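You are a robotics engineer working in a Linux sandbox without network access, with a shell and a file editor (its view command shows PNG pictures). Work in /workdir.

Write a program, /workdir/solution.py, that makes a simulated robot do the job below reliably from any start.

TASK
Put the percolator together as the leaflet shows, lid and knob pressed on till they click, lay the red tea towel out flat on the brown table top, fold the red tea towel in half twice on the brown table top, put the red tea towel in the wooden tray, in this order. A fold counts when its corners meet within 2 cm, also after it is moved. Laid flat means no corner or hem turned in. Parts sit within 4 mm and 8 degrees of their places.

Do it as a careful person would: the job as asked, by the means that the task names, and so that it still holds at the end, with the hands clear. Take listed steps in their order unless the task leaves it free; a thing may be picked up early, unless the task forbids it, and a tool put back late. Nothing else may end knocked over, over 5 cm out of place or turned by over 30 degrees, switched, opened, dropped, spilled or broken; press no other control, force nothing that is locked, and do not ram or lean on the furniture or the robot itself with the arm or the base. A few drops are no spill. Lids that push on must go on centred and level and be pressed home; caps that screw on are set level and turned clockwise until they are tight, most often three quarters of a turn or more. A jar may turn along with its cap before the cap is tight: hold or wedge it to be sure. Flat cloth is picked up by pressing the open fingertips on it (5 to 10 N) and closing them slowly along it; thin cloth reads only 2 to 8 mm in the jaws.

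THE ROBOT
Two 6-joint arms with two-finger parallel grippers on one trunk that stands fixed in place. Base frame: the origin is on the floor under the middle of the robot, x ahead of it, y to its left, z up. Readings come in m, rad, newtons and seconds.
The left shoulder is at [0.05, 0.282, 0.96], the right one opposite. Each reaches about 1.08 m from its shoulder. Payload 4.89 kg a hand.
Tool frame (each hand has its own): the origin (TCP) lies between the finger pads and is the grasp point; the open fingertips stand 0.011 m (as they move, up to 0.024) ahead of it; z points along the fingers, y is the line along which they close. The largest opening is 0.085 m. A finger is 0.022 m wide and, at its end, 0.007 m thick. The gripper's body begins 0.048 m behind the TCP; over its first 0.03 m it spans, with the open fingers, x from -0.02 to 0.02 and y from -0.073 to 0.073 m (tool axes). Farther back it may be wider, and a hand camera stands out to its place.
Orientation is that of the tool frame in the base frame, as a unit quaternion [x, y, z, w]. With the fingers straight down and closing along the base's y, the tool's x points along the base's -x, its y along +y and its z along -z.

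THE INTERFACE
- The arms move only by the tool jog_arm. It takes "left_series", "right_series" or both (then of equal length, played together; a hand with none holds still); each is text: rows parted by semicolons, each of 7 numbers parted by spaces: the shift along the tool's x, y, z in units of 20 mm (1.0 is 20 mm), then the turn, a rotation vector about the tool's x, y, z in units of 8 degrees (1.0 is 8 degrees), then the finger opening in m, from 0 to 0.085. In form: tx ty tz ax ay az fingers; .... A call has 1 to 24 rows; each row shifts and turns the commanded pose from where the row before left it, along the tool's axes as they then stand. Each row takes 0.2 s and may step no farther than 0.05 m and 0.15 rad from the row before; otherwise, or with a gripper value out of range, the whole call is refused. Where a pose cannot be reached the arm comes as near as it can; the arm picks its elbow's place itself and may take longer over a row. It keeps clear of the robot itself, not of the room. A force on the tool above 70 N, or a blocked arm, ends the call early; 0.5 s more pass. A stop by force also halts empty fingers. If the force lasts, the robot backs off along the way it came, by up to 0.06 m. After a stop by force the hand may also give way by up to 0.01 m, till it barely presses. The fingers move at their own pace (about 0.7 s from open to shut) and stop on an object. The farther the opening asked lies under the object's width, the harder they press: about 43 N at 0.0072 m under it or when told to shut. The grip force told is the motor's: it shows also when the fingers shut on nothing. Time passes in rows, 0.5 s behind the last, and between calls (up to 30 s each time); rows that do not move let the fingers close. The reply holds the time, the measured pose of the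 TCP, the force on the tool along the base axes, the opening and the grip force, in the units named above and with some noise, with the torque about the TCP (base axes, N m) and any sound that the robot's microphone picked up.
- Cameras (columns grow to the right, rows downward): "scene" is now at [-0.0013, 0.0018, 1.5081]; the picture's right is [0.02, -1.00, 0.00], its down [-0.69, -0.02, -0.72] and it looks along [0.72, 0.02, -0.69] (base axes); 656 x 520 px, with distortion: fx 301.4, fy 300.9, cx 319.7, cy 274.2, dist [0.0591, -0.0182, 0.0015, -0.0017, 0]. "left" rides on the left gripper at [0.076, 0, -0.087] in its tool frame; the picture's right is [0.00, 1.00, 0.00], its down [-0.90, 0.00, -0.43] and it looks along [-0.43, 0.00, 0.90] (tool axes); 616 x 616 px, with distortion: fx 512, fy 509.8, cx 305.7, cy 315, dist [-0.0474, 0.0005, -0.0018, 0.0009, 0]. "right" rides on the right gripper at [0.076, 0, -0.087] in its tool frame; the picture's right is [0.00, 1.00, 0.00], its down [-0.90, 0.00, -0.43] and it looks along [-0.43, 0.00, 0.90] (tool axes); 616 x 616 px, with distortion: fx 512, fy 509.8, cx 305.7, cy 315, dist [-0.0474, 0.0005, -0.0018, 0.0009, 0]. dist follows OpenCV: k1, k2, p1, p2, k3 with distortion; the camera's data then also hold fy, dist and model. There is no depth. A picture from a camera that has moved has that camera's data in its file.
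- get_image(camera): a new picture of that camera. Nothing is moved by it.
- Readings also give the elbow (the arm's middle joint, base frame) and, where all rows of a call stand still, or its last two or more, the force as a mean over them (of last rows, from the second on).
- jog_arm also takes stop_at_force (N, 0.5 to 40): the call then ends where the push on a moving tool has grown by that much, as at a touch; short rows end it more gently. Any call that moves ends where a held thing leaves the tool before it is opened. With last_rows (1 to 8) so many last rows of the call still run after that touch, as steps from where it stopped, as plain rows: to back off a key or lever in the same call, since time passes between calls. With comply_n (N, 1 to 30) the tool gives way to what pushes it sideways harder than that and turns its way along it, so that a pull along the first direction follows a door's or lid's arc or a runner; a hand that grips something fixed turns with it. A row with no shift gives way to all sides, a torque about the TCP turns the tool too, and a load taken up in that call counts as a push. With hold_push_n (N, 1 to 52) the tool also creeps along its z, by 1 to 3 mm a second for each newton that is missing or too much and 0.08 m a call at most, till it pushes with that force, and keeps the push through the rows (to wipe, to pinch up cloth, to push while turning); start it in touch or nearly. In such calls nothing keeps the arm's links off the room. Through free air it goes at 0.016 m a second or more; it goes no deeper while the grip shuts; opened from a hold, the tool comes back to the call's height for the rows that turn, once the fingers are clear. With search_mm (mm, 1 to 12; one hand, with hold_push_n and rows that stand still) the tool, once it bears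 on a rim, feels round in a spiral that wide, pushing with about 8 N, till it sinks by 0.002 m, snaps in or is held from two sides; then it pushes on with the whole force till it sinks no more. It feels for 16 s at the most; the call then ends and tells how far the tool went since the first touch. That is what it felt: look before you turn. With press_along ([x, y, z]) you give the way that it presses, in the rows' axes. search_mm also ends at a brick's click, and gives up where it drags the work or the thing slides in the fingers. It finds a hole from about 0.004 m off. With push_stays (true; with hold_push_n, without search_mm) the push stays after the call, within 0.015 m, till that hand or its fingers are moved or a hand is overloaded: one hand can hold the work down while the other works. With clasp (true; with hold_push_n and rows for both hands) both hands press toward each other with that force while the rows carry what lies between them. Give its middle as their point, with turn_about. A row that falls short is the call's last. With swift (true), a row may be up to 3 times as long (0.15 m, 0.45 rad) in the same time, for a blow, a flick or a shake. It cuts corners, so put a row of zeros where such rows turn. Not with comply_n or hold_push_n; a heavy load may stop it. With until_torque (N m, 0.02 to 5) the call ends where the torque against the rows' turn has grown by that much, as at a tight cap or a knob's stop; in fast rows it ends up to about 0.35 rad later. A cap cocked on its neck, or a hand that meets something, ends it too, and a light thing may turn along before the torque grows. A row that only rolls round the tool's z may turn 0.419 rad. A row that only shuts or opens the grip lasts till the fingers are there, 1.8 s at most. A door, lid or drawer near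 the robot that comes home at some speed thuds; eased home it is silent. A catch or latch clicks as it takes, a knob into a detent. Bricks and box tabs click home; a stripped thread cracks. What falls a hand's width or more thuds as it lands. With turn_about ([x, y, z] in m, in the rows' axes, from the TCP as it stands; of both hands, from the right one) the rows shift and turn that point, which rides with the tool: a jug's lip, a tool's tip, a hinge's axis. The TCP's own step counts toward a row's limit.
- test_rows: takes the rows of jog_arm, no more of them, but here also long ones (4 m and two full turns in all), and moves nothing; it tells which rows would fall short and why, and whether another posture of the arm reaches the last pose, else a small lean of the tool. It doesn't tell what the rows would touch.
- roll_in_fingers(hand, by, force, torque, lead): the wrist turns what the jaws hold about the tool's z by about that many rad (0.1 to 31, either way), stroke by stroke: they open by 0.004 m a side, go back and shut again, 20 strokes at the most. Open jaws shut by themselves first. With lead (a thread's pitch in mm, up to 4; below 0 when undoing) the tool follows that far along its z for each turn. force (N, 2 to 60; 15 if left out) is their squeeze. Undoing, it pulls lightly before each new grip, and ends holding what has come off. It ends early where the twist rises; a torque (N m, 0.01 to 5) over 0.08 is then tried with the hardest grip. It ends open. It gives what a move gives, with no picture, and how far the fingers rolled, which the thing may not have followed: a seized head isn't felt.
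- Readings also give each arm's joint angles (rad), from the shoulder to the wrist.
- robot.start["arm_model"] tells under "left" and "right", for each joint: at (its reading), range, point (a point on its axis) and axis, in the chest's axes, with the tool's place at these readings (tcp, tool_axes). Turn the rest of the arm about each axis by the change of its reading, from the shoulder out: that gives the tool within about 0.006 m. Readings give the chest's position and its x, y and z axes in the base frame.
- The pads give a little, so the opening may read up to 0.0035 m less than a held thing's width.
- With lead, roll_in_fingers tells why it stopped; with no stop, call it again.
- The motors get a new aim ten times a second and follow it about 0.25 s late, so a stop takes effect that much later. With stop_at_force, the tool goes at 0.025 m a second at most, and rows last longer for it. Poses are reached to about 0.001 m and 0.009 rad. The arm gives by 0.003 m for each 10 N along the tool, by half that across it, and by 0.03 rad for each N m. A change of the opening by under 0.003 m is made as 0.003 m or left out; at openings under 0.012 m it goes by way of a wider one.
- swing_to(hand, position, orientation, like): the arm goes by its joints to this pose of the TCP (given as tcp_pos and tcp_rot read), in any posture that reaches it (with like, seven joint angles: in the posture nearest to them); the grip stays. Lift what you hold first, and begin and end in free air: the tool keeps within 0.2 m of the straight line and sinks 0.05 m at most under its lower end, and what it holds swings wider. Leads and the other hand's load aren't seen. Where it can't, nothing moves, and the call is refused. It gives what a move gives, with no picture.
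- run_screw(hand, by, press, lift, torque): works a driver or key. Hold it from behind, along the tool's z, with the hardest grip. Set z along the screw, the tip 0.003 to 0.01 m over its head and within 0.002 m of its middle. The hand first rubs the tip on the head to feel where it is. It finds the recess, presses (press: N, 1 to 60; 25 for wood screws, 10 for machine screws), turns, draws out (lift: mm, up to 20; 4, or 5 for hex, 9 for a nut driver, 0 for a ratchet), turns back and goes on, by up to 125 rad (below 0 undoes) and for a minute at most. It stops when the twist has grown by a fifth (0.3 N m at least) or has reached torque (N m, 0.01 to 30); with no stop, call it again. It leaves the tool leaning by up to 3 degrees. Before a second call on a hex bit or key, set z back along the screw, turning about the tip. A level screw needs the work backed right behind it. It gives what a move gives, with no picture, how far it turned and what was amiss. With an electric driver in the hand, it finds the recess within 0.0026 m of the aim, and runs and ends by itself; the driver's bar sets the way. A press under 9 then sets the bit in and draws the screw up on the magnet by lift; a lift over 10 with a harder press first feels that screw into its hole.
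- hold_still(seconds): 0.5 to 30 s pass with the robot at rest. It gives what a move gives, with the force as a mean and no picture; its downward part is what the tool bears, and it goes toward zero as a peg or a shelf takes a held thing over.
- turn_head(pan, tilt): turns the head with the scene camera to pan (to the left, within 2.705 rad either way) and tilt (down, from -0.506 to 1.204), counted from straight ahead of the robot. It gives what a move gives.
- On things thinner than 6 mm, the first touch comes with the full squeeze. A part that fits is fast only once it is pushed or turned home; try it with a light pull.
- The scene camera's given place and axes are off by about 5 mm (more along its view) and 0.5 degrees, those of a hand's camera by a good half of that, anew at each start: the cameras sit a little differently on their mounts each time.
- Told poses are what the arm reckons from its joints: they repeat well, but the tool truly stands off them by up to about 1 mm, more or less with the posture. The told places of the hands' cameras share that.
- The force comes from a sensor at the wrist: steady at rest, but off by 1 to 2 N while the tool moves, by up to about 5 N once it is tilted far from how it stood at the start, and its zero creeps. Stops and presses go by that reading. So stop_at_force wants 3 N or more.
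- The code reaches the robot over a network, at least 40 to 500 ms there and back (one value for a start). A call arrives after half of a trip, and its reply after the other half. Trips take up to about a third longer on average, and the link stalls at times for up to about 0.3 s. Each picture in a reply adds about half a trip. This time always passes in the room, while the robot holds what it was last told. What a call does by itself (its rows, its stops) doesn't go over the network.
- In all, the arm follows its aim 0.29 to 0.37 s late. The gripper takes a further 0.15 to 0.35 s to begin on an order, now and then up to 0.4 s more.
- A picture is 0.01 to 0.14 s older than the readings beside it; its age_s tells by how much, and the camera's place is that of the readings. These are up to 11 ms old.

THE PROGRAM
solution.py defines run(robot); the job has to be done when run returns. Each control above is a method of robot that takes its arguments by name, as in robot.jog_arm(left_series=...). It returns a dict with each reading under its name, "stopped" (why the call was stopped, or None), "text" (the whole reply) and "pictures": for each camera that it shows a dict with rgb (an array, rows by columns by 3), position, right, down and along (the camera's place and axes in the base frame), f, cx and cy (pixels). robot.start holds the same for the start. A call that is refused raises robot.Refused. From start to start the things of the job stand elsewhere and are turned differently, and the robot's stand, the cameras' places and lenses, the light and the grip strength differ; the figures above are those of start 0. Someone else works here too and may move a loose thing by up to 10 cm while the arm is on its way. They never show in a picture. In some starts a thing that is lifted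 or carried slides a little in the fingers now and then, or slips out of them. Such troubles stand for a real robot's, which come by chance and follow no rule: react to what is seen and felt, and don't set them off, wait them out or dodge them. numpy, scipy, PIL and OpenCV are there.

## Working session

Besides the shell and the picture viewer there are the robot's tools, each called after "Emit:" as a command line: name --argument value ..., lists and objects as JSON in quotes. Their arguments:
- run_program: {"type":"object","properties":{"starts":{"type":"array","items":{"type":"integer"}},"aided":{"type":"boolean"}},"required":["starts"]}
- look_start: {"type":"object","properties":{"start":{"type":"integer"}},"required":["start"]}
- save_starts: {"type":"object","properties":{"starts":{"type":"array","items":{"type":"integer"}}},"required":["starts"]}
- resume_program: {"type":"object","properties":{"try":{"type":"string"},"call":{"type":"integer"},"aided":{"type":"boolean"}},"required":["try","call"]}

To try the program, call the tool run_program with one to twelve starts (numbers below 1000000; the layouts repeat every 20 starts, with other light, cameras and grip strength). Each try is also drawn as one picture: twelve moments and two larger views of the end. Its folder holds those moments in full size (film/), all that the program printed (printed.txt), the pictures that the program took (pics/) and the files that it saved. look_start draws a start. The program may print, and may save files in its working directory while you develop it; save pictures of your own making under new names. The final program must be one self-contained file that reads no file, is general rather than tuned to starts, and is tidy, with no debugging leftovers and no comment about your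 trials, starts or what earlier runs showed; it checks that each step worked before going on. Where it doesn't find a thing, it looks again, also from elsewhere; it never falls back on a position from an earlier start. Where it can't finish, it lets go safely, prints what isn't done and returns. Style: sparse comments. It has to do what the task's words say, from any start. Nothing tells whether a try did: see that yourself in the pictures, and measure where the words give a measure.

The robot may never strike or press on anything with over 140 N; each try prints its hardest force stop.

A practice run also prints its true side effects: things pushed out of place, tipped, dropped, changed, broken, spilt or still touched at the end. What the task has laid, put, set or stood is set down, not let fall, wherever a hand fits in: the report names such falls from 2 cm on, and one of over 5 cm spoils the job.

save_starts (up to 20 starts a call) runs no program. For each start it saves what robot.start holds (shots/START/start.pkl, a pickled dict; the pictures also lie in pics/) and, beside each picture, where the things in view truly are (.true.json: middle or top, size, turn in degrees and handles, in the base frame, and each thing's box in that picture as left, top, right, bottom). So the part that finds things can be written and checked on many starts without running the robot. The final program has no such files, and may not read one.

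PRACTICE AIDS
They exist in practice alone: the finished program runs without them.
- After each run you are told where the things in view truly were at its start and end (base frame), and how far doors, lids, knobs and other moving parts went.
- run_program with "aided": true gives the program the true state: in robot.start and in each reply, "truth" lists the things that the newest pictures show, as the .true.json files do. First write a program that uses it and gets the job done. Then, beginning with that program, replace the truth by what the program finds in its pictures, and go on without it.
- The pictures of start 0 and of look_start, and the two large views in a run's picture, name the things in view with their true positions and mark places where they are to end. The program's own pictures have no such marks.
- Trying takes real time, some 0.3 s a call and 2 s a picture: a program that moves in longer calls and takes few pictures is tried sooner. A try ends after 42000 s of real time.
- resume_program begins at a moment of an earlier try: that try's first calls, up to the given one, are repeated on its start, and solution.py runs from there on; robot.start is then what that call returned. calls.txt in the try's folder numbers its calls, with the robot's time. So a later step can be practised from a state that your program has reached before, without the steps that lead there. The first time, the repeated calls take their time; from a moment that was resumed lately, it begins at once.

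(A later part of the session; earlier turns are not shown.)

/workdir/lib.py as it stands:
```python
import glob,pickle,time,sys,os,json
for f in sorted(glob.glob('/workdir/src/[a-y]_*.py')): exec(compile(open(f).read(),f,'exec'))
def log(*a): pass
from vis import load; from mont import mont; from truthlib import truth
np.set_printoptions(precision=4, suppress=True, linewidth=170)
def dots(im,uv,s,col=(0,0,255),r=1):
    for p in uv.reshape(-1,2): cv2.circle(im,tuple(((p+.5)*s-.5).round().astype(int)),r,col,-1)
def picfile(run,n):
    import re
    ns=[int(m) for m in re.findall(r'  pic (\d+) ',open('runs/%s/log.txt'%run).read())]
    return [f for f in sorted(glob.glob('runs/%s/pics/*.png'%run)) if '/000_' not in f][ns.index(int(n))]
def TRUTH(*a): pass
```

View /workdir/v/a.png

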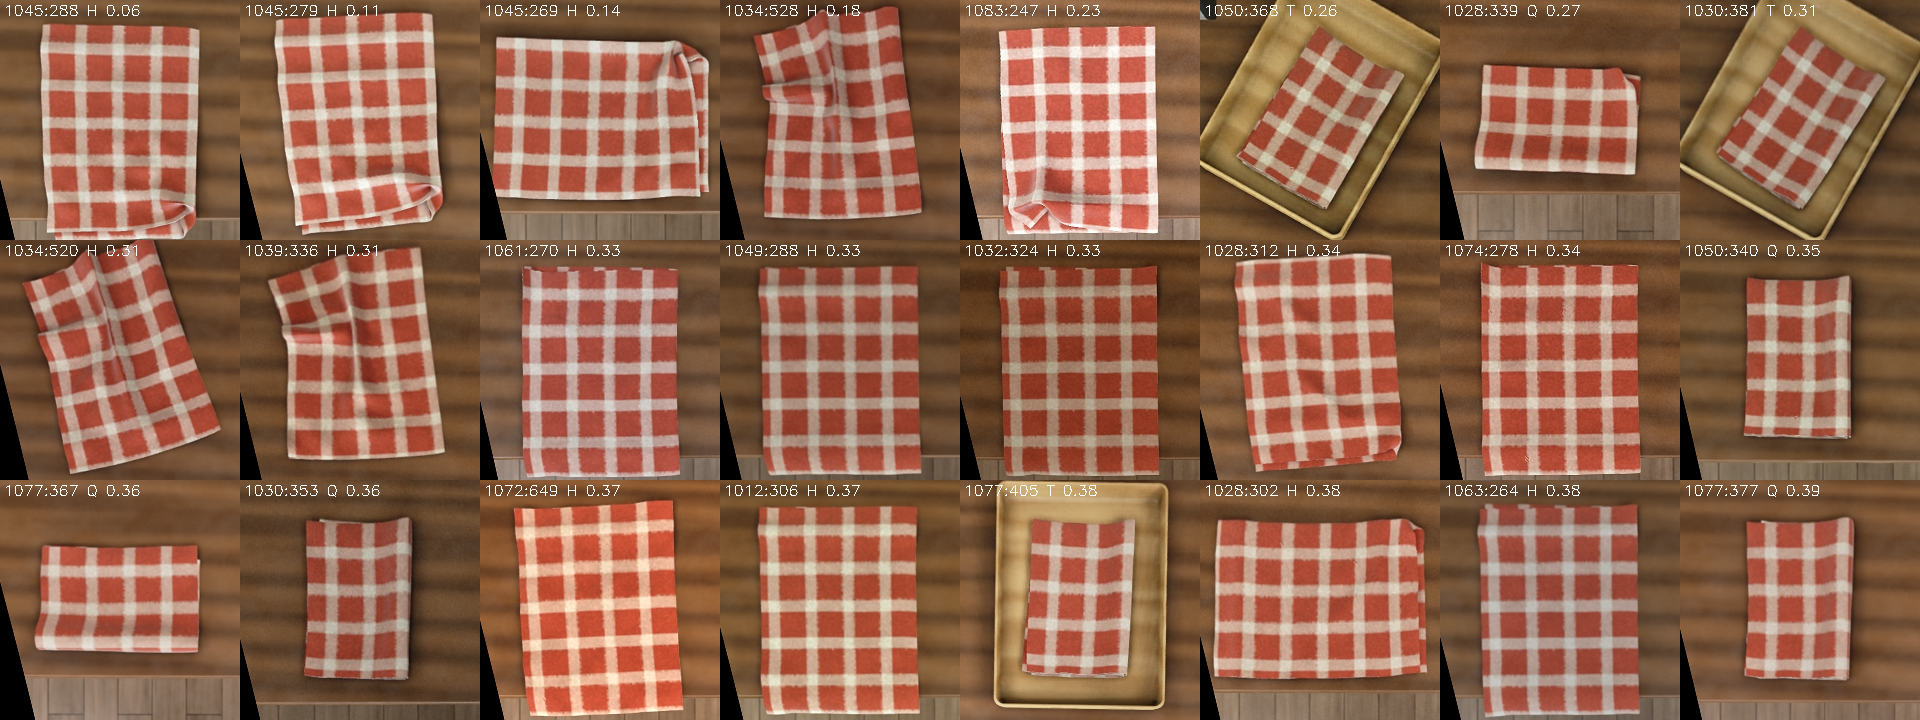

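```bash
cd /workdir && cmp solution.py clean_v6.py && echo same && wc -l solution.py && ls
```

```text
same
2013 solution.py
big.py
build.py
clean_v1.py
clean_v2.py
clean_v3.py
clean_v4.py
clean_v5.py
clean_v6.py
dev
fake.py
flow.sh
full.sh
last.sh
lg.sh
lib.py
mk.sh
mont.py
pics
pics.py
res.py
res2.py
runs
shots
sl.sh
solution.py
src
src_old10
src_old11
src_old12
src_old13
src_old14
src_old15
src_old16
src_old5
src_old7
src_old8
src_old9
src_v2
src_v3
src_v4
src_v5
src_v6
start0
sv.py
t1.py
t10.py
t11.py
t12.py
t13.py
t14.py
t15.py
t16.py
t17.py
t18.py
t19.py
t2.py
t20.py
t21.py
t22.py
t23.py
t24.py
t25.py
t26.py
t27.py
t28.py
t29.py
t3.py
t30.py
t31.py
t32.py
t33.py
t34.py
t35.py
t4.py
t40.py
t41.py
t42.py
t43.py
t44.py
t5.py
t50.py
t51.py
t52.py
t53.py
t54.py
t55.py
t56.py
t57.py
t58.py
t59.py
t6.py
t60.py
t61.py
t62.py
t63.py
t64.py
t65.py
t66.py
t67.py
t68.py
t69.py
t7.py
t70.py
t71.py
t72.py
t73.py
t74.py
t75.py
t76.py
t77.py
t8.py
t9.py
tp.py
truth47.py
truthlib.py
v
vis.py
```

```bash
cd /workdir && cat t75.py && echo ------- && cat t76.py && echo ------ && cat t77.py && ls src && wc -l src/* && cat build.py
```

```text
# weave straightness of folded states
from lib import *
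from multiprocessing import Pool
def straight(mask, redness, sigma):
    inner = cv2.erode(mask.astype(np.uint8), disk(5)) > 0
    slope = slope_of(redness)
    power = np.abs(slope) ** 2 * inner
    square = power * np.cos(4 * np.angle(slope) - np.angle(weave_of(slope[inner])))
    f = cv2.GaussianBlur(square.astype(np.float32), (0, 0), sigma) / (cv2.GaussianBlur(power.astype(np.float32), (0, 0), sigma) + 1e-9)
    core = cv2.erode(mask.astype(np.uint8), disk(15)) > 0
    return f[core].min(), np.median(f[core])
def one(d):
    seat={c:camera_seat(load(d+'/pics/000_%s.png'%c)) for c in('left','right')}
    def V(f): return hand_view(load(f),seat[f.split('_')[-1][:-4]],OPEN)
    fs=[f for f in sorted(glob.glob(d+'/pics/*.png')) if '/000_' not in f]; out=[]
    if not any(f.endswith('left.png') for f in fs): return []
    groups=[((a,b),0) for a,b in zip(fs[-42:],fs[-41:]) if a.endswith('left.png') and b.endswith('right.png') and int(b[-13:-10])-int(a[-12:-9])==1]
    groups.append((([f for f in fs if f.endswith('left.png')][-1],),0.012))
    for g,h in groups:
        vs=[V(f) for f in g]
        if min(v.tool_pos[2] for v in vs)<1.08: continue
        s=see_towel(vs,h)
        if not s: continue
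        sh=share_shown(s)
        if not(0.44<sh<0.56 or 0.21<sh<0.3): continue
        red=np.zeros(PLAN_SIZE,np.float32)
        for v in vs:
            rgb,shown=plan_of(v,h); red[shown]=cloth_mask(rgb,shown)[1][shown]
        v=vs[-1]; c=s.centre
        xs,ys=np.meshgrid(np.linspace(0.16,-0.16,240),np.linspace(0.16,-0.16,240),indexing='ij')
        im=cv2.remap(v.rgb,v.project(np.dstack([c[0]+xs,c[1]+ys,np.full(xs.shape,TABLE+h)])).astype(np.float32),None,cv2.INTER_CUBIC)[:,:,::-1].copy()
        out.append((d[-4:],g[0][-12:-9],'T' if h else 'H' if sh>0.4 else 'Q',[straight(s.mask,red,k) for k in (12,18)],[straight(s.mask,cv2.GaussianBlur(red,(0,0),2),k) for k in (12,18)],im))
    return out
with Pool(4) as p: rs=sum(p.map(one,[d for r in sys.argv[1:] for d in sorted(glob.glob('runs/%s_start*'%r))]),[])
pickle.dump(rs,open('v/weave.pkl','wb'))
for j,k in((3,0),(3,1),(4,0),(4,1)):
    print(j,k,len(rs),[(r[0],r[1],r[2],round(float(r[j][k][0]),2)) for r in sorted(rs,key=lambda r:r[j][k][0])[:12]])
ims=[]
for r in sorted(rs,key=lambda r:r[4][1][0])[:24]:
    im=r[5].copy(); cv2.putText(im,'%s:%s %s %.2f'%(*r[:3],r[4][1][0]),(3,15),0,0.5,(255,255,255),1); ims.append(im)
cv2.imwrite('v/a.png',np.vstack([np.hstack(ims[i:i+8]) for i in range(0,len(ims),8)]))
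-------
exec(open('lib.py').read())
for n in (0,3,7,11,15):
    st=pickle.load(open('shots/%d/start.pkl'%n,'rb'))
    class RB: start=st
    h=Rig(RB()).right
    print([h.reaches((at((x,y),0.31),tool(0,l))) for x,y,l in [(0.7, -0.3, 0), (0.83, -0.3, 10), (0.82, -0.05, 10), (0.7, -0.04, 0), (0.7, 0.14, 0), (0.7, -0.46, 0),(0.84, -0.46, 10), (0.76, -0.18, 5),(0.84,-0.2,3),(0.84,0.03,3)]])
------
# kinematic check of righting over places and headings: t41.py PART TILT N...
exec(open('fake.py').read().split("if __name__=='__main__':\n  for n")[0])
import json
names={'percolator pot':'pot','pump stem':'pump stem','grounds basket':'basket','spreader disc':'spreader disc','percolator lid':'lid','lid knob':'knob'}
GAPS=[]
_ir=is_roomy
def is_roomy(pos,R,elbow,*wrist):
    import inspect
    if any(fr.function=="jog_arm" for fr in inspect.stack(0)[:6]):
        b=hand_balls(OPEN); GAPS.append(((norm((pos+b[:,:3]@R.T)[:,None]-np.linspace(elbow,wrist[0],20))-b[:,3:]).min(), norm(np.maximum([(FRONT - x, z - TABLE) for x, _, z in wrist], 0)).min()))
    return _ir(pos,R,elbow,*wrist)
ok=bad=0; rng=np.random.default_rng(1); its=[]; FAILS=[]; H=[]; XS=[]; LE=[]
job={'stem':JOBS[0],'basket':JOBS[1],'knob':JOBS[4],'disc':JOBS[2],'lid':JOBS[3]}[sys.argv[1]]; shape=job.shape; tilt=np.radians(float(sys.argv[2]))
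for n in map(int,sys.argv[3:]):
    d=json.load(open('shots/%d/pics/000_scene.true.json'%n)); d=d if isinstance(d,list) else d['things']
    for k in range(3):
        f=Fake(); f.taut=1; rig.robot=f; rig.reply=f.r; L.asked=R.asked=OPEN
        A=Assembly(rig); A.done=PARTS[:PARTS.index(shape)]
        for t in d:
            if t['name'] in names: A.places[names[t['name']]]=at(t['centre'])
            if t['name']=='percolator pot': A.spout=t['yaw']
        f.posts=A.posts(shape)+[(FRONT+50,0,50,0)]
        while 1:
            h=rng.uniform(0,360); axis=np.r_[toward(h)*np.sin(tilt),np.cos(tilt)]; u=rng.uniform()
            foot=at(u*A.places[shape.name][:2]+(1-u)*A.places['pot'][:2]+rng.normal(size=2)*0.04,shape.radius*np.sin(tilt) if tilt<2.5 else -shape.top*np.cos(tilt)+0.009*np.sin(tilt))
            pts=((0,0.02),(0.06,0.01),(0.116,0.004)) if shape is STEM else ((shape.top/2,shape.radius),)
            if all(norm((foot+s*axis)[:2]-p[:2])>p[2]+r for p in A.posts(shape) for s,r in pts) and 0.62<(foot+shape.top*axis)[0]<0.98 and 0.62<foot[0]<0.98: break
        A.fallen=Pose(foot,axis,1); t0=time.time(); got=[]
        globals()['log']=lambda *a: got.append(a)
        g0=R.grip
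        try:
            for it in range(4):
                w=A.plan_righting(shape,A.fallen)[0]
                type(R).width=property(lambda s:w)
                A.turn_up(shape); g=[g for g in got if g[0]=='right'][-1]
                A.fallen=Pose(g[5],g[6],1); R.move((at(R.pos,0.22),)); A.travel(at(g[5],0.31),tool(0,3))
                if g[6][2]>(0.5 if shape in (LID,DISC) else 0.9): LE.append((int(norm(g[2][:3])),int(g[2][3]),int(norm(g[4][:3])),int(g[4][3]))); break
            ok+=it<3; its.append(it); H+=[round(g[1],3) for g in got if g[0]=='height']; XS.append(round(g[5][0],2))
            if it>1 or f.bad: print(n,foot[:2].round(2),round(h),it,[(g[2].round(),g[3].round(2),g[4].round()) for g in got if g[0]=='right'][:1],f.low[0],len(f.bad),f.bad[:1],'%.1fs'%(time.time()-t0))
        except Trouble as e: bad+=1; FAILS.append((dict(A.places),A.spout,list(A.done),Pose(foot,axis,1))); print(n,foot[:2].round(2),round(h),'FAIL',it,'pot',norm(foot[:2]-A.places['pot'][:2]).round(3),'%.1fs'%(time.time()-t0))
print(sys.argv[1:3],ok,bad,np.bincount(its))
print('H',np.array(H));print('X',np.array(XS));print('lean',LE)

im=np.full((420*((len(FAILS)+3)//4),420*4,3),255,np.uint8)
for i,(pl,sp,done,fa) in enumerate(FAILS):
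    A.places,A.spout,A.done=pl,sp,done; c=fa.foot+fa.axis*shape.top/2; sub=np.full((420,420,3),255,np.uint8)
    px=lambda p:(int(210-(p[1]-c[1])*1000),int(210-(p[0]-c[0])*1000))
    for p in A.posts(shape): cv2.circle(sub,px(p),int(p[2]*1000),(200,100,0) if p[3]>0.1 else (150,150,150),-1)
    cv2.line(sub,px(fa.foot),px(fa.foot+fa.axis*shape.top),(0,0,255),6); n=np.cross(fa.axis,UP)*shape.radius; cv2.line(sub,px(fa.foot-n),px(fa.foot+n),(0,0,255),4)
    cv2.line(sub,px((FRONT,1)),px((FRONT,-1)),(0,0,0),1); cv2.rectangle(sub,(0,0),(419,419),(0,0,0),1); cv2.putText(sub,str(c[:2].round(2)),(5,20),0,0.6,(0,0,0),1)
    im[i//4*420:i//4*420+420,i%4*420:i%4*420+420]=sub
if FAILS: cv2.imwrite('v/a.png',im)
G=np.array(GAPS); print("MIN",len(G),np.sort(G[:,0])[:12].round(3),np.sort(G[:,1])[:6].round(3))
a_geo.py
b_eye.py
c_parts.py
d_rig.py
e_pot.py
f_cloth.py
g_towel.py
h_job.py
z_run.py
   120 src/a_geo.py
   137 src/b_eye.py
   180 src/c_parts.py
   139 src/d_rig.py
   444 src/e_pot.py
   336 src/f_cloth.py
   282 src/g_towel.py
   410 src/h_job.py
    24 src/z_run.py
  2072 total
# clean build: src/ without the development lines -> solution.py
import ast, glob, re, builtins, sys
text=''.join(open(f).read() for f in sorted(glob.glob('/workdir/src/[a-z]_*.py')))
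text=''.join(l for l in text.splitlines(True) if not re.match(r'\s*(log|SHOT|SCENE)\(',l))
tree=ast.parse(text)
loads=[n.id for n in ast.walk(tree) if isinstance(n,ast.Name) and isinstance(n.ctx,ast.Load)]
attrs=[n.attr for n in ast.walk(tree) if isinstance(n,ast.Attribute) and isinstance(n.ctx,ast.Load)]
stores={n.id for n in ast.walk(tree) if isinstance(n,ast.Name) and not isinstance(n.ctx,ast.Load)}
defs={n.name for n in ast.walk(tree) if isinstance(n,(ast.FunctionDef,ast.ClassDef))}
args={n.arg for n in ast.walk(tree) if isinstance(n,ast.arg)}|{n.name for n in ast.walk(tree) if isinstance(n,ast.ExceptHandler)}
imps={(a.asname or a.name) for n in ast.walk(tree) if isinstance(n,(ast.Import,ast.ImportFrom)) for a in n.names}
print('undefined',set(loads)-stores-defs-args-imps-set(dir(builtins)))
print('unused',{d for d in defs|imps|stores if d not in loads and d not in attrs and d not in('run','__init__','_')})
print('attrs never read',{n.attr for n in ast.walk(tree) if isinstance(n,ast.Attribute) and isinstance(n.ctx,ast.Store)}-set(attrs))
for f in ast.walk(tree):
    if isinstance(f,ast.FunctionDef):
        names=[n for n in ast.walk(f) if isinstance(n,ast.Name)]
        u=({n.id for n in names if isinstance(n.ctx,ast.Store)}|{a.arg for a in f.args.args})-{n.id for n in names if isinstance(n.ctx,ast.Load)}-{'_','self'}
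        if u: print('unused in',f.name,u)
print(len(text.splitlines()),'lines; longest',max(map(len,text.splitlines())))
open(sys.argv[1] if len(sys.argv)>1 else '/workdir/solution.py','w').write(text)
```

```bash
cd /workdir && grep -n "^def \|^class \|^    def " solution.py
```

```text
18:class Trouble(Exception):
22:def norm(v):
26:def unit(v):
31:def cross(a, b):
35:def left_of(v):
39:def heading(v):
43:def toward(degrees):
48:def at(xy, height=0.0):
52:def turn(axis, degrees):
56:def tipped_to(axis):
61:def tool(yaw=0.0, lean=0.0, roll=0.0):
66:def tip_ahead(width):
70:def tip_drop(R, width):
75:def hand_balls(width):
84:def is_roomy(pos, R, elbow, *wrist):
92:class Chain:
95:    def __init__(self, model, chest):
102:    def forward(self, q):
110:    def solve(self, pos, R, q):
129:def sample(image, uv):
136:class View:
137:    def __init__(self, picture):
146:    def project(self, points):
156:    def sees(self, uv):
159:    def hide(self, points, margin=0):
165:    def without(self, points):
171:    def normals(self, points, tangents):
175:    def steps(self, uv, normals, polarity, span=0.7):
180:def fit_edges(view, model, guess, spread, reaches=(5, 3, 1.5, 1.5)):
209:def pad_edges():
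220:def camera_seat(picture):
235:def box(xs, ys, zs):
239:def hand_view(picture, seat, width):
255:def chroma(rgb, blur=1.0):
290:def looks_of(shape):
300:def pot_hull(foot):
304:def edges_of(shape, foot, axis, eye, density=1.0):
330:def fit_shape(view, shape, foot, axis=UP, shift=0.004, lift=0.0006, tilt=1e-4):
333:    def pose(x):
341:def edge_scores(view, shape, feet, axis=UP, span=1.5):
348:def balanced(view):
358:def painted(view, colour):
366:def best_fit(view, shape, feet, gap, tries=3, span=1.5, axis=UP, **freedom):
379:def grid(xs, ys, zs, step):
383:def find_on_table(view, shape, xs, ys, height=0.0):
392:def find_fallen(views, shape, xs, ys, heights, posts=()):
394:    def poses(guesses):
399:    def scores(guesses, span):
425:def other_end(shape, pose):
429:def right_way_round(view, shape, pose):
441:def axes_of(angles):
445:class Rig:
446:    def __init__(self, robot):
450:    def play(self, paths, **options):
475:    def glide(self, routes, speed=0.22, ease=0.4, **options):
497:    def wait(self, seconds=0.5):
500:    def scene(self):
504:class Hand:
505:    def __init__(self, rig, name):
511:    def reading(self, key):
519:    def look(self):
525:    def bearing(self, xy):
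528:    def angles(self, pos, R):
534:    def reaches(self, *poses):
543:    def leaning(self, pos, R):
549:    def move(self, *route, **options):
552:    def shift(self, by, **options):
555:    def settle(self, pos, R):
560:    def feel(self, pos, speed=0.025, force=4):
564:    def bear(self, force):
573:    def grip(self, width):
595:def clearance(pos, R, width, posts, load=()):
603:def spout_heading(view, foot):
616:def right_edge(view):
627:class Assembly:
628:    def __init__(self, rig):
633:    def pot_posts(self):
638:    def posts(self, without):
641:    def travel(self, pos, R, width=None, height=0.2):
646:    def locate(self, view, shape, span=None, least=0.58):
658:    def look_past_pot(self):
661:    def lookouts(self, shape):
672:    def find(self, *missing):
679:    def examine(self, shape, foot, axis, heights):
704:    def trace(self, shape):
714:    def lies_askew(self, job, felt_home):
727:    def held_at(self, job, foot, R, axis=UP):
730:    def plan(self, job, foot, axis):
747:    def take(self, job, examined):
766:    def has_room(self, shape, pos, R, width):
772:    def free_places(self, shape, tilt, yaws):
783:    def grips_on(self, shape, fallen, grip, lean):
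794:    def plan_righting(self, shape, fallen):
810:    def carrying_height(self, shape, fallen, pos, R):
821:    def swing(self, pos, R, width, height=0.24):
830:    def turn_up(self, shape):
847:    def in_hand(self, view, shape, held):
861:    def press(self, push):
865:    def insert(self, job, R, held):
906:    def push_home(self, job):
918:    def seated(self, job):
930:    def fit(self, job):
946:    def put_down(self):
957:    def run(self):
964:    def slide(self, goal):
995:    def make_room(self):
1013:def on_plan(pixels):
1017:def on_plan_box(lo, hi):
1021:def plan_of(view, height=0.0):
1029:def disk(radius):
1033:def opened(mask, radius):
1037:def contour(mask):
1041:def filled(mask):
1045:def against_wood(rgb, seen):
1055:def cloth_mask(rgb, seen):
1065:    def spread(image):
1075:def outline(mask):
1083:def slope_of(image):
1087:def weave_of(slopes):
1092:def find_tips(mask, seen, redness):
1118:def points_of(mask):
1122:def blunt_tip(sight, way):
1129:def see_towel(views, height=0.0):
1147:def oblong(mask):
1153:def corners_of(shape, margin=0.0):
1158:def has_moved(sight, view, spot):
1173:def midline(mask):
1185:def span_at(mask, point, line, ahead):
1192:def share_shown(sight):
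1196:def is_square(tip, least=-0.15):
1200:def four_corners(sight):
1210:def lies_flat(sight):
1220:def turned_in(sight, all_round):
1239:def dog_ears(sight):
1246:def reach_of(view, corner, out):
1257:def lift_of(views, corner, out):
1264:def is_folded(sight, length, width, slack=0.0):
1272:def see_tray(view):
1291:    def moved(by):
1294:    def rim_edges(by):
1304:def shift_of(tray, before, now):
1313:def edge_near(view, place, out):
1324:def corner_near(view, guess, ahead, aside):
1343:class Again(Exception):
1347:def flat3(xy):
1351:def facing(camera_side, lean=0.0):
1356:def on_tips(xy, R, height, width=0.0):
1361:def trailing(R, way, degrees):
1366:def shutting(pinch, share, height):
1373:class ClothHands:
1374:    def __init__(self, rig, posts):
1379:    def free(self):
1382:    def fly(self, goals):
1395:    def overlook(self, centre):
1402:    def survey(self):
1412:    def find_tray(self):
1424:    def tray_has_moved(self):
1431:    def rim(self):
1435:    def room(self, depth=1.0):
1440:    def obstacles(self):
1443:    def fits(self, hand, pinch):
1450:    def aim(self, hand, spot, sweep, sides, span=SPAN, leans=(0, 10, -10, 20, -20, 30, -30), rise=0):
1455:    def level(self, pinches):
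1475:    def shut(self, pinches, push, start):
1486:    def come_down(self, pinches, sight):
1493:    def pinch(self, pinches, sight, push=7):
1505:    def carry(self, routes, **options):
1514:    def lead(self, routes, speed):
1518:    def hang(self, ends, upright, way, run, height, lean):
1534:    def stretch(self):
1541:    def sweep(self, ends, upright, way, steps, speed=0.12):
1549:    def let_go(self, hands, side=None, width=0.035):
1557:    def stroke_off(self, ends, upright, way):
1570:    def iron(self, edge, out):
1583:    def unbend(self, crease, out, sight):
1608:def sidelong(y, yaw, camera_side):
1614:class Towel(ClothHands):
1615:    def __init__(self, rig, posts):
1621:    def at_corner(self, hand, tip, other):
1631:    def worth(self, tip):
1634:    def take(self, pinches, sight):
1640:    def trail(self):
1654:    def drag(self, sight):
1672:    def hang_wide(self, x, way, run, height, lean):
1683:    def lay_away(self):
1717:    def lay_flat(self):
1724:    def take_hem(self, sight):
1742:    def iron_corners(self, sight):
1750:    def unbend_corners(self, sight):
1758:    def raised(self, sight):
1772:    def smooth(self, corners, sight):
1781:    def take_first(self, sight):
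1791:    def take_second(self, sight):
1809:    def recover(self):
1816:    def spread(self):
1835:    def pinch_up(self, pinches, sight):
1843:    def lane(self):
1847:    def fold_across(self, sight, under):
1861:    def steer(self, sight, first, last, push=4):
1873:    def swivel(self, sight, way):
1884:    def check_fold(self, sight, length, width):
1890:    def tug(self, sight, overhang):
1903:    def take_edge(self, places):
1919:    def fold_over(self, sight):
1945:    def stow(self, sight):
1966:    def is_stowed(self):
1974:    def put_down(self):
1978:    def run(self):
1993:def run(robot):
```

```bash
cd /workdir && sed -n 1005,1345p solution.py
```

```text
PLAN_AT, PLAN_SIZE = np.array([FRONT + 0.008, -0.55]), (600, 1350)
TRAY, LENGTH, WIDTH = (0.286, 0.216), 0.417, 0.277
Tip = namedtuple("Tip", "at edges angle score")
Sight = namedtuple("Sight", "mask seen whole centre tips")
Oblong = namedtuple("Oblong", "centre along length width")


def on_plan(pixels):
    return np.asarray(pixels, float)[..., ::-1] * 0.001 + PLAN_AT


def on_plan_box(lo, hi):
    return tuple(slice(*np.clip((np.array([a, b]) - origin) * 1000, 0, None).astype(int)) for a, b, origin in zip(lo, hi, PLAN_AT))


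def plan_of(view, height=0.0):
    """The picture as seen from straight above, a pixel to the millimetre, and where it shows anything."""
    rows, columns = np.mgrid[0:PLAN_SIZE[0]:5, 0:PLAN_SIZE[1]:5] + 2
    uv = view.project(np.dstack([on_plan(np.dstack([columns, rows])), np.full(rows.shape, TABLE + height)]))
    uv = cv2.resize(uv.astype(np.float32), PLAN_SIZE[::-1])
    return cv2.remap(view.rgb, uv, None, cv2.INTER_LINEAR), cv2.remap(view.mask, uv, None, cv2.INTER_NEAREST) > 0


def disk(radius):
    return cv2.getStructuringElement(cv2.MORPH_ELLIPSE, (2 * radius + 1, 2 * radius + 1))


def opened(mask, radius):
    return cv2.morphologyEx(mask.astype(np.uint8), cv2.MORPH_OPEN, disk(radius))


def contour(mask):
    return max(cv2.findContours(mask.astype(np.uint8), cv2.RETR_EXTERNAL, cv2.CHAIN_APPROX_NONE)[0], key=cv2.contourArea)


def filled(mask):
    return cv2.drawContours(np.zeros(mask.shape, np.uint8), [contour(mask)], 0, 1, -1) > 0


def against_wood(rgb, seen):
    """Redness, yellowness and lightness over those of the table top, and where that shows."""
    layers = np.array(chroma(rgb))
    wood = seen & (layers[1] - 0.3 * layers[0] > np.percentile((layers[1] - 0.3 * layers[0])[seen], 50))
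    for _ in range(3):
        red, yellow, light = layers - np.median(layers[:, wood][:, ::7], 1)[:, None, None]
        wood = seen & (np.abs(yellow - 0.3 * red) < 0.12) & (np.abs(red) < 0.17)
    return red, yellow, light, wood


def cloth_mask(rgb, seen):
    """The towel's red checks, and the pale stripes and hems beside them."""
    red, yellow, light, wood = against_wood(rgb, seen)
    hue = yellow - 0.3 * red
    checks = opened(seen & (red > 0.2) & (hue < -0.15) & (light > -0.6), 2)
    if checks.sum() < 600:
        return np.zeros_like(seen), red
    near = cv2.distanceTransform(1 - checks, cv2.DIST_L2, 3) < 28
    weight = np.where(near, 0.05, 1).astype(np.float32) * wood

    def spread(image):
        return cv2.resize(cv2.GaussianBlur(cv2.resize(image, None, fx=0.125, fy=0.125, interpolation=cv2.INTER_AREA), (0, 0), 4), PLAN_SIZE[::-1])

    cut = 0.55 * np.median(hue[checks > 0]) + 0.45 * spread(hue * weight) / (spread(weight) + 1e-6)
    mask = opened(seen & near & (hue < cut) & (red > -0.62) & ((light > -0.25) | (red > -0.1)), 1)
    count, labels = cv2.connectedComponents(cv2.morphologyEx(mask, cv2.MORPH_CLOSE, disk(2)))
    votes = np.bincount(labels[checks > 0], minlength=count)[1:]
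    return (filled(labels == votes.argmax() + 1) if count > 1 else np.zeros_like(seen)), red


def outline(mask):
    """Points a millimetre apart round the mask, in pixels."""
    c = ndi.gaussian_filter1d(contour(mask)[:, 0].astype(float), 1.2, axis=0, mode="wrap")
    c = np.vstack([c, c[:1]])
    t = np.r_[0, np.cumsum(norm(np.diff(c, axis=0)))]
    return np.stack([np.interp(np.arange(0, t[-1]), t, c[:, i]) for i in (0, 1)], 1)


def slope_of(image):
    return cv2.Sobel(image, cv2.CV_32F, 1, 0, ksize=5) + 1j * cv2.Sobel(image, cv2.CV_32F, 0, 1, ksize=5)


def weave_of(slopes):
    """The checks' direction as a complex number with four times its angle; the longer, the clearer it is."""
    return (np.abs(slopes) ** 2 * np.exp(4j * np.angle(slopes))).sum() / ((np.abs(slopes) ** 2).sum() + 1e-9)


def find_tips(mask, seen, redness):
    """The outline's sharp points, scored by how much they look like a corner of the weave."""
    c = outline(mask)
    before, after = unit(c - np.roll(c, 12, 0)), unit(np.roll(c, -12, 0) - c)
    bend = np.degrees(np.arctan2(np.sign(cross(c, np.roll(c, -1, 0)).sum()) * cross(before, after), (before * after).sum(1)))
    slope = slope_of(redness)
    inner = np.argwhere(cv2.erode(mask.astype(np.uint8), disk(4)))
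    room = cv2.distanceTransform(seen.astype(np.uint8), cv2.DIST_L2, 3)
    tips = []
    for i in np.flatnonzero((bend > 40) & (bend == ndi.maximum_filter1d(bend, 21, mode="wrap"))):
        sides = [c[(i + way * np.arange(5, 30)) % len(c)] for way in (1, -1)]
        middles = [side.mean(0) for side in sides]
        fits = [np.linalg.svd(side - middle, full_matrices=False) for side, middle in zip(sides, middles)]
        edges = [vt[0] * np.sign(vt[0] @ (middle - c[i])) for (_, _, vt), middle in zip(fits, middles)]
        angle = np.degrees(np.arccos(np.clip(edges[0] @ edges[1], -1, 1)))
        if not 15 < angle < 140 or room[int(c[i, 1]), int(c[i, 0])] < 8:
            continue
        point = middles[0] + edges[0] * cross(middles[1] - middles[0], edges[1]) / cross(*edges)
        blunt, wavy = norm(point - c[i]), max(s[1] for _, s, _ in fits) / 5
        weave = weave_of(slope[tuple(inner[norm(inner - c[i, ::-1]) < 48].T)])
        square = min((weave * np.exp(-4j * np.arctan2(e[1], e[0]))).real for e in edges)
        score = square - abs(angle - 90) / 40 - max(0, wavy - 0.3) / 2 - max(0, blunt - 2.5) / 8
        tips.append(Tip(on_plan(point if blunt < 6 else c[i]), [e[::-1] for e in edges], angle, score))
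    return sorted(tips, key=lambda tip: -tip.score)


def points_of(mask):
    return on_plan(np.argwhere(mask)[:, ::-1])


def blunt_tip(sight, way):
    """The towel's farthest point along this way, taken for a poor corner."""
    points = points_of(sight.mask)
    reach = points @ unit(way)
    return Tip(points[reach > reach.max() - 0.002].mean(0), list(toward(heading(way) + np.array([135, 225]))), 90, -0.5)


def see_towel(views, height=0.0):
    """What these views together show of the towel, or None."""
    mask, seen, redness = np.ones(PLAN_SIZE, bool), np.zeros(PLAN_SIZE, bool), np.zeros(PLAN_SIZE, np.float32)
    for view in views:
        rgb, shown = plan_of(view, height)
        cloth, red = cloth_mask(rgb, shown)
        mask &= cloth | ~shown
        seen |= shown
        redness[shown] = red[shown]
    mask = opened(mask & seen, 1)
    if mask.sum() < 1000:
        return None
    mask = filled(mask)
    whole = not (cv2.dilate(mask.astype(np.uint8), disk(3)) & ~seen).any()
    seen[0] = False
    return Sight(mask, seen, whole, on_plan(np.argwhere(mask).mean(0)[::-1]), find_tips(mask, seen, redness))


def oblong(mask):
    a, b, c, _ = on_plan(cv2.boxPoints(cv2.minAreaRect(contour(mask))))
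    long, short = sorted((b - a, c - b), key=norm, reverse=True)
    return Oblong((a + c) / 2, unit(long), norm(long), norm(short))


def corners_of(shape, margin=0.0):
    along, across = shape.along * (shape.length / 2 + margin), left_of(shape.along) * (shape.width / 2 + margin)
    return shape.centre + np.array([along + across, along - across, -along - across, across - along])


def has_moved(sight, view, spot):
    """Whether the towel's outline round this spot is no longer where it was seen."""
    rgb, shown = plan_of(view)
    near = on_plan_box(spot - 0.07, spot + 0.07)
    red, yellow, _ = chroma(rgb[near])
    was, both = sight.mask[near].astype(np.uint8), (shown & sight.seen)[near]
    hue = cv2.blur(yellow - 0.3 * red, (5, 5))
    inside, outside = hue[both & (cv2.erode(was, disk(12)) > 0)], hue[both & (cv2.dilate(was, disk(12)) == 0)]
    if min(len(inside), len(outside)) < 300:
        return False
    cut = (np.percentile(inside, 30) + np.percentile(outside, 70)) / 2
    wrong = max((inside > cut).mean(), (outside < cut).mean())
    return wrong > 0.4


def midline(mask):
    """The near and the far end of the line that halves the towel, square to the two sides that it crosses."""
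    shape = oblong(mask)
    along = max((shape.along, -shape.along, left_of(shape.along), -left_of(shape.along)), key=lambda v: v[0])
    points = points_of(mask)
    centre = points.mean(0)
    u, v = (points - centre) @ along, (points - centre) @ left_of(along)
    inner, middle = np.abs(v) < v.max() - 0.02, u[np.abs(v) < 0.025]
    along = unit(along - np.polyfit(v[inner], u[inner], 1)[0] * left_of(along))
    return [centre + along * (middle.mean() + side * len(middle) * 1e-6 / 0.05 / 2) for side in (-1, 1)]


def span_at(mask, point, line, ahead):
    """The middle and the half of the towel's span across this line at the point, as measured a little ahead of it."""
    points = points_of(mask) - point
    across = points[np.abs(points @ line - ahead) < 0.01] @ left_of(line)
    return point + left_of(line) * across.mean(), len(across) * 1e-6 / 0.02 / 2


def share_shown(sight):
    return sight.mask.sum() * 1e-6 / LENGTH / WIDTH


def is_square(tip, least=-0.15):
    return tip.score > least and abs(tip.angle - 90) < 20


def four_corners(sight):
    """The tips at the near left, near right, far left and far right of a towel that lies mostly open from left to right, or None."""
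    shape = oblong(sight.mask)
    if share_shown(sight) < 0.6 or shape.length < 0.33 or abs(shape.along[1]) < 0.8:
        return None
    left = shape.along * np.sign(shape.along[1])
    blunt = [blunt_tip(sight, side * left + near * left_of(left)) for near in (1, -1) for side in (1, -1)]
    return [max([b] + [tip for tip in sight.tips if norm(tip.at - b.at) < 0.03], key=lambda tip: tip.score) for b in blunt]


def lies_flat(sight):
    """Whether the towel shows at its full size, square, and with four clean corners."""
    tips = sight.whole and four_corners(sight)
    if not tips:
        return False
    a, b, c, d = (tip.at for tip in tips)
    return (share_shown(sight) > 0.94 and norm([a - b, c - d]).min() > LENGTH - 0.014 and norm([a - c, b - d]).min() > WIDTH - 0.014
            and abs(norm(a - d) - norm(b - c)) < 0.02 and all(is_square(tip, -0.45) for tip in tips))


def turned_in(sight, all_round):
    """For each near corner, or each of all four, that is turned in: the place where the outline ends there, and the way out."""
    tips = four_corners(sight)
    if not tips or share_shown(sight) < 0.7:
        return []
    shape, points, found = oblong(sight.mask), points_of(sight.mask), []
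    left = shape.along * np.sign(shape.along[1])
    for i, tip in enumerate(tips if all_round else tips[:2]):
        along, across = left * (1, -1)[i % 2], left_of(left) * (1, -1)[i // 2]
        corner = tip.at if is_square(tip) else shape.centre + along * shape.length / 2 + across * shape.width / 2
        short = [not is_square(tip) or is_square(other) and norm(tip.at - other.at) < size - 0.014
                 for other, size in ((tips[i ^ 1], LENGTH), (tips[i ^ 2], WIDTH * all_round))]
        out, inner = unit(along * short[0] + across * short[1]), corner - 0.02 * (along + across)
        line = (points - inner)[np.abs(cross(points - inner, out)) < 0.004] @ out
        if any(short) and len(line):
            found.append((inner + out * line.max(), out))
    return found


def dog_ears(sight):
    """For each near corner of which only the tip is bent up: the place of its crease, and the way out."""
    corners = corners_of(oblong(sight.mask))
    ears = [(edge, out, norm(corners - edge).min()) for edge, out in turned_in(sight, False) if np.abs(out).min() > 0.45]
    return [(edge - out * max(0, 0.022 - short), out) for edge, out, short in ears if 0.009 < short < 0.03 and share_shown(sight) > 0.8]


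def reach_of(view, corner, out):
    """How far out from this place the sharp lines of the towel's outline and checks extend, as seen against the table."""
    offsets = np.dstack(np.mgrid[-100:101, -100:101]) * 0.0005
    uv = view.project(np.dstack([corner + offsets, np.full(offsets.shape[:2], TABLE)]))
    vivid = 3 * view.tone - 2 * view.tone.mean(2, keepdims=True)
    sharp = (sample(norm(np.abs(slope_of(vivid))), uv) > 75) & view.sees(uv) & (corner[0] + offsets[..., 0] > FRONT + 0.016)
    labels, _ = ndi.label(ndi.binary_dilation(sharp, iterations=5))
    towel = np.bincount(labels[sharp & (offsets @ out < -0.7 * norm(offsets))], minlength=1).argmax()
    return (offsets[sharp & (labels == towel)] @ out).max(initial=-0.05)


def lift_of(views, corner, out):
    """How high a corner stands, from how much farther out it seems to lie in a slanting view than in a steep one."""
    reaches = [reach_of(view, corner, out) for view in views]
    slants = [(corner - view.pos[:2]) @ out / (view.pos[2] - TABLE) for view in views]
    return (reaches[1] - reaches[0]) / (slants[1] - slants[0])


def is_folded(sight, length, width, slack=0.0):
    """Whether the outline is a clean oblong of the size that the fold should leave."""
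    shape = oblong(sight.mask)
    extra = np.array([shape.length - length, shape.width - width])
    fill = sight.mask.sum() * 1e-6 / shape.length / shape.width
    return sight.whole and -0.022 < extra.min() and extra.max() < 0.018 + slack and fill > 0.87 - slack / width


def see_tray(view):
    """The place where a tray's outline best covers the pale wood in the picture, or None."""
    rgb, seen = plan_of(view, 0.02)
    red, yellow, light, _ = against_wood(rgb, seen)
    pale = np.clip((light - 0.2) * 8, -1, 1) * seen
    pale = cv2.resize(np.where((yellow - 0.3 * red > -0.14) & (red < 0.05), pale, np.minimum(pale, 0)).astype(np.float32),
                      None, fx=1 / 3, fy=1 / 3, interpolation=cv2.INTER_AREA)
    offsets = (np.dstack(np.mgrid[-70:71, -70:71])) * 0.003
    best, tray = 0.3, None
    for along in toward(np.arange(-90, 90, 3)):
        outside = np.maximum(np.abs(offsets @ along) - TRAY[0] / 2, np.abs(offsets @ left_of(along)) - TRAY[1] / 2)
        rim = np.where(np.abs(outside) < 0.025, -np.sign(outside), 0.2 * (outside < 0)).astype(np.float32)
        score = cv2.filter2D(pale, -1, rim / np.abs(rim).sum(), borderType=cv2.BORDER_CONSTANT)
        _, top, _, pixel = cv2.minMaxLoc(score)
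        if top > best:
            best, tray = top, Oblong(on_plan(np.array(pixel) * 3 + 1), along, *TRAY)
    if tray is None:
        return None

    def moved(by):
        return Oblong(tray.centre + by[:2], toward(heading(tray.along) + np.degrees(by[2])), *TRAY)

    def rim_edges(by):
        corners = corners_of(moved(by))
        points = np.vstack([np.linspace(a, b, 24)[2:-2] for a, b in zip(corners, np.roll(corners, 1, 0))])
        tangents = np.repeat(unit(np.roll(corners, 1, 0) - corners), 20, 0)
        return np.c_[points, np.full(80, TABLE + 0.034)], np.c_[tangents, np.zeros(80)], np.ones(80)

    by, share = fit_edges(view, rim_edges, np.zeros(3), [0.02, 0.02, 0.05], (18, 10, 5, 3))
    return moved(by) if share > 0.4 else tray


def shift_of(tray, before, now):
    """How far the tray's rim has gone between two pictures from the same place."""
    rim = cv2.polylines(np.zeros(PLAN_SIZE, np.uint8), [((corners_of(tray) - PLAN_AT) * 1000).astype(np.int32)[:, ::-1]], True, 1, 70)
    slopes = [slope_of(chroma(plan_of(view, 0.02)[0])[2]) for view in (before, now)]
    first, second = (np.fft.fft2(slope / np.maximum(np.abs(slope), 3) * weight) for slope, weight in zip(slopes, (rim, 1)))
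    match = np.roll(np.fft.ifft2(second * first.conj()).real, 110, (0, 1))[:221, :221]
    return (np.array(np.unravel_index(match.argmax(), match.shape)) - 110) * 0.001


def edge_near(view, place, out):
    """How far out from this place the towel's edge lies, as the first sharp step that is met from outside; None if there is none."""
    steps = np.arange(0.04, -0.03, -0.0005)
    lines = place + steps[:, None] * out + np.linspace(-0.005, 0.005, 9)[:, None, None] * left_of(out)
    uv = view.project(np.dstack([lines, np.full(lines.shape[:2], TABLE + 0.003)]))
    tone = sample(view.tone, uv)
    sharp = (norm(tone[:, 2:] - tone[:, :-2]) > 1) & view.sees(uv[:, 2:]) & view.sees(uv[:, :-2])
    found = steps[2:][sharp.argmax(1)][sharp.any(1)]
    return np.median(found) if len(found) > 5 else None


def corner_near(view, guess, ahead, aside):
    """The towel's corner that points ahead and aside, as a close view shows it near the guess; else the guess."""
    corner = guess
    for out, other, inset in ((ahead, aside, 0.022), (aside, ahead, 0.012), (ahead, aside, 0.012)):
        step = edge_near(view, corner - inset * other, out)
        if step is None:
            return guess
        corner = corner + step * out
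    return corner


# Handling cloth

SPAN, INSET, FLAP, HOLDS = 0.044, 0.013, 0.045, 0.001
# spot: where the jaws shut; sweep: how far they travel to it while they shut; R: the tool's axes; span: the opening before;
# rise: how much higher the inner finger stands than the outer one, which travels
Pinch = namedtuple("Pinch", "spot sweep R span rise")


    """The towel has to be looked at anew."""
```

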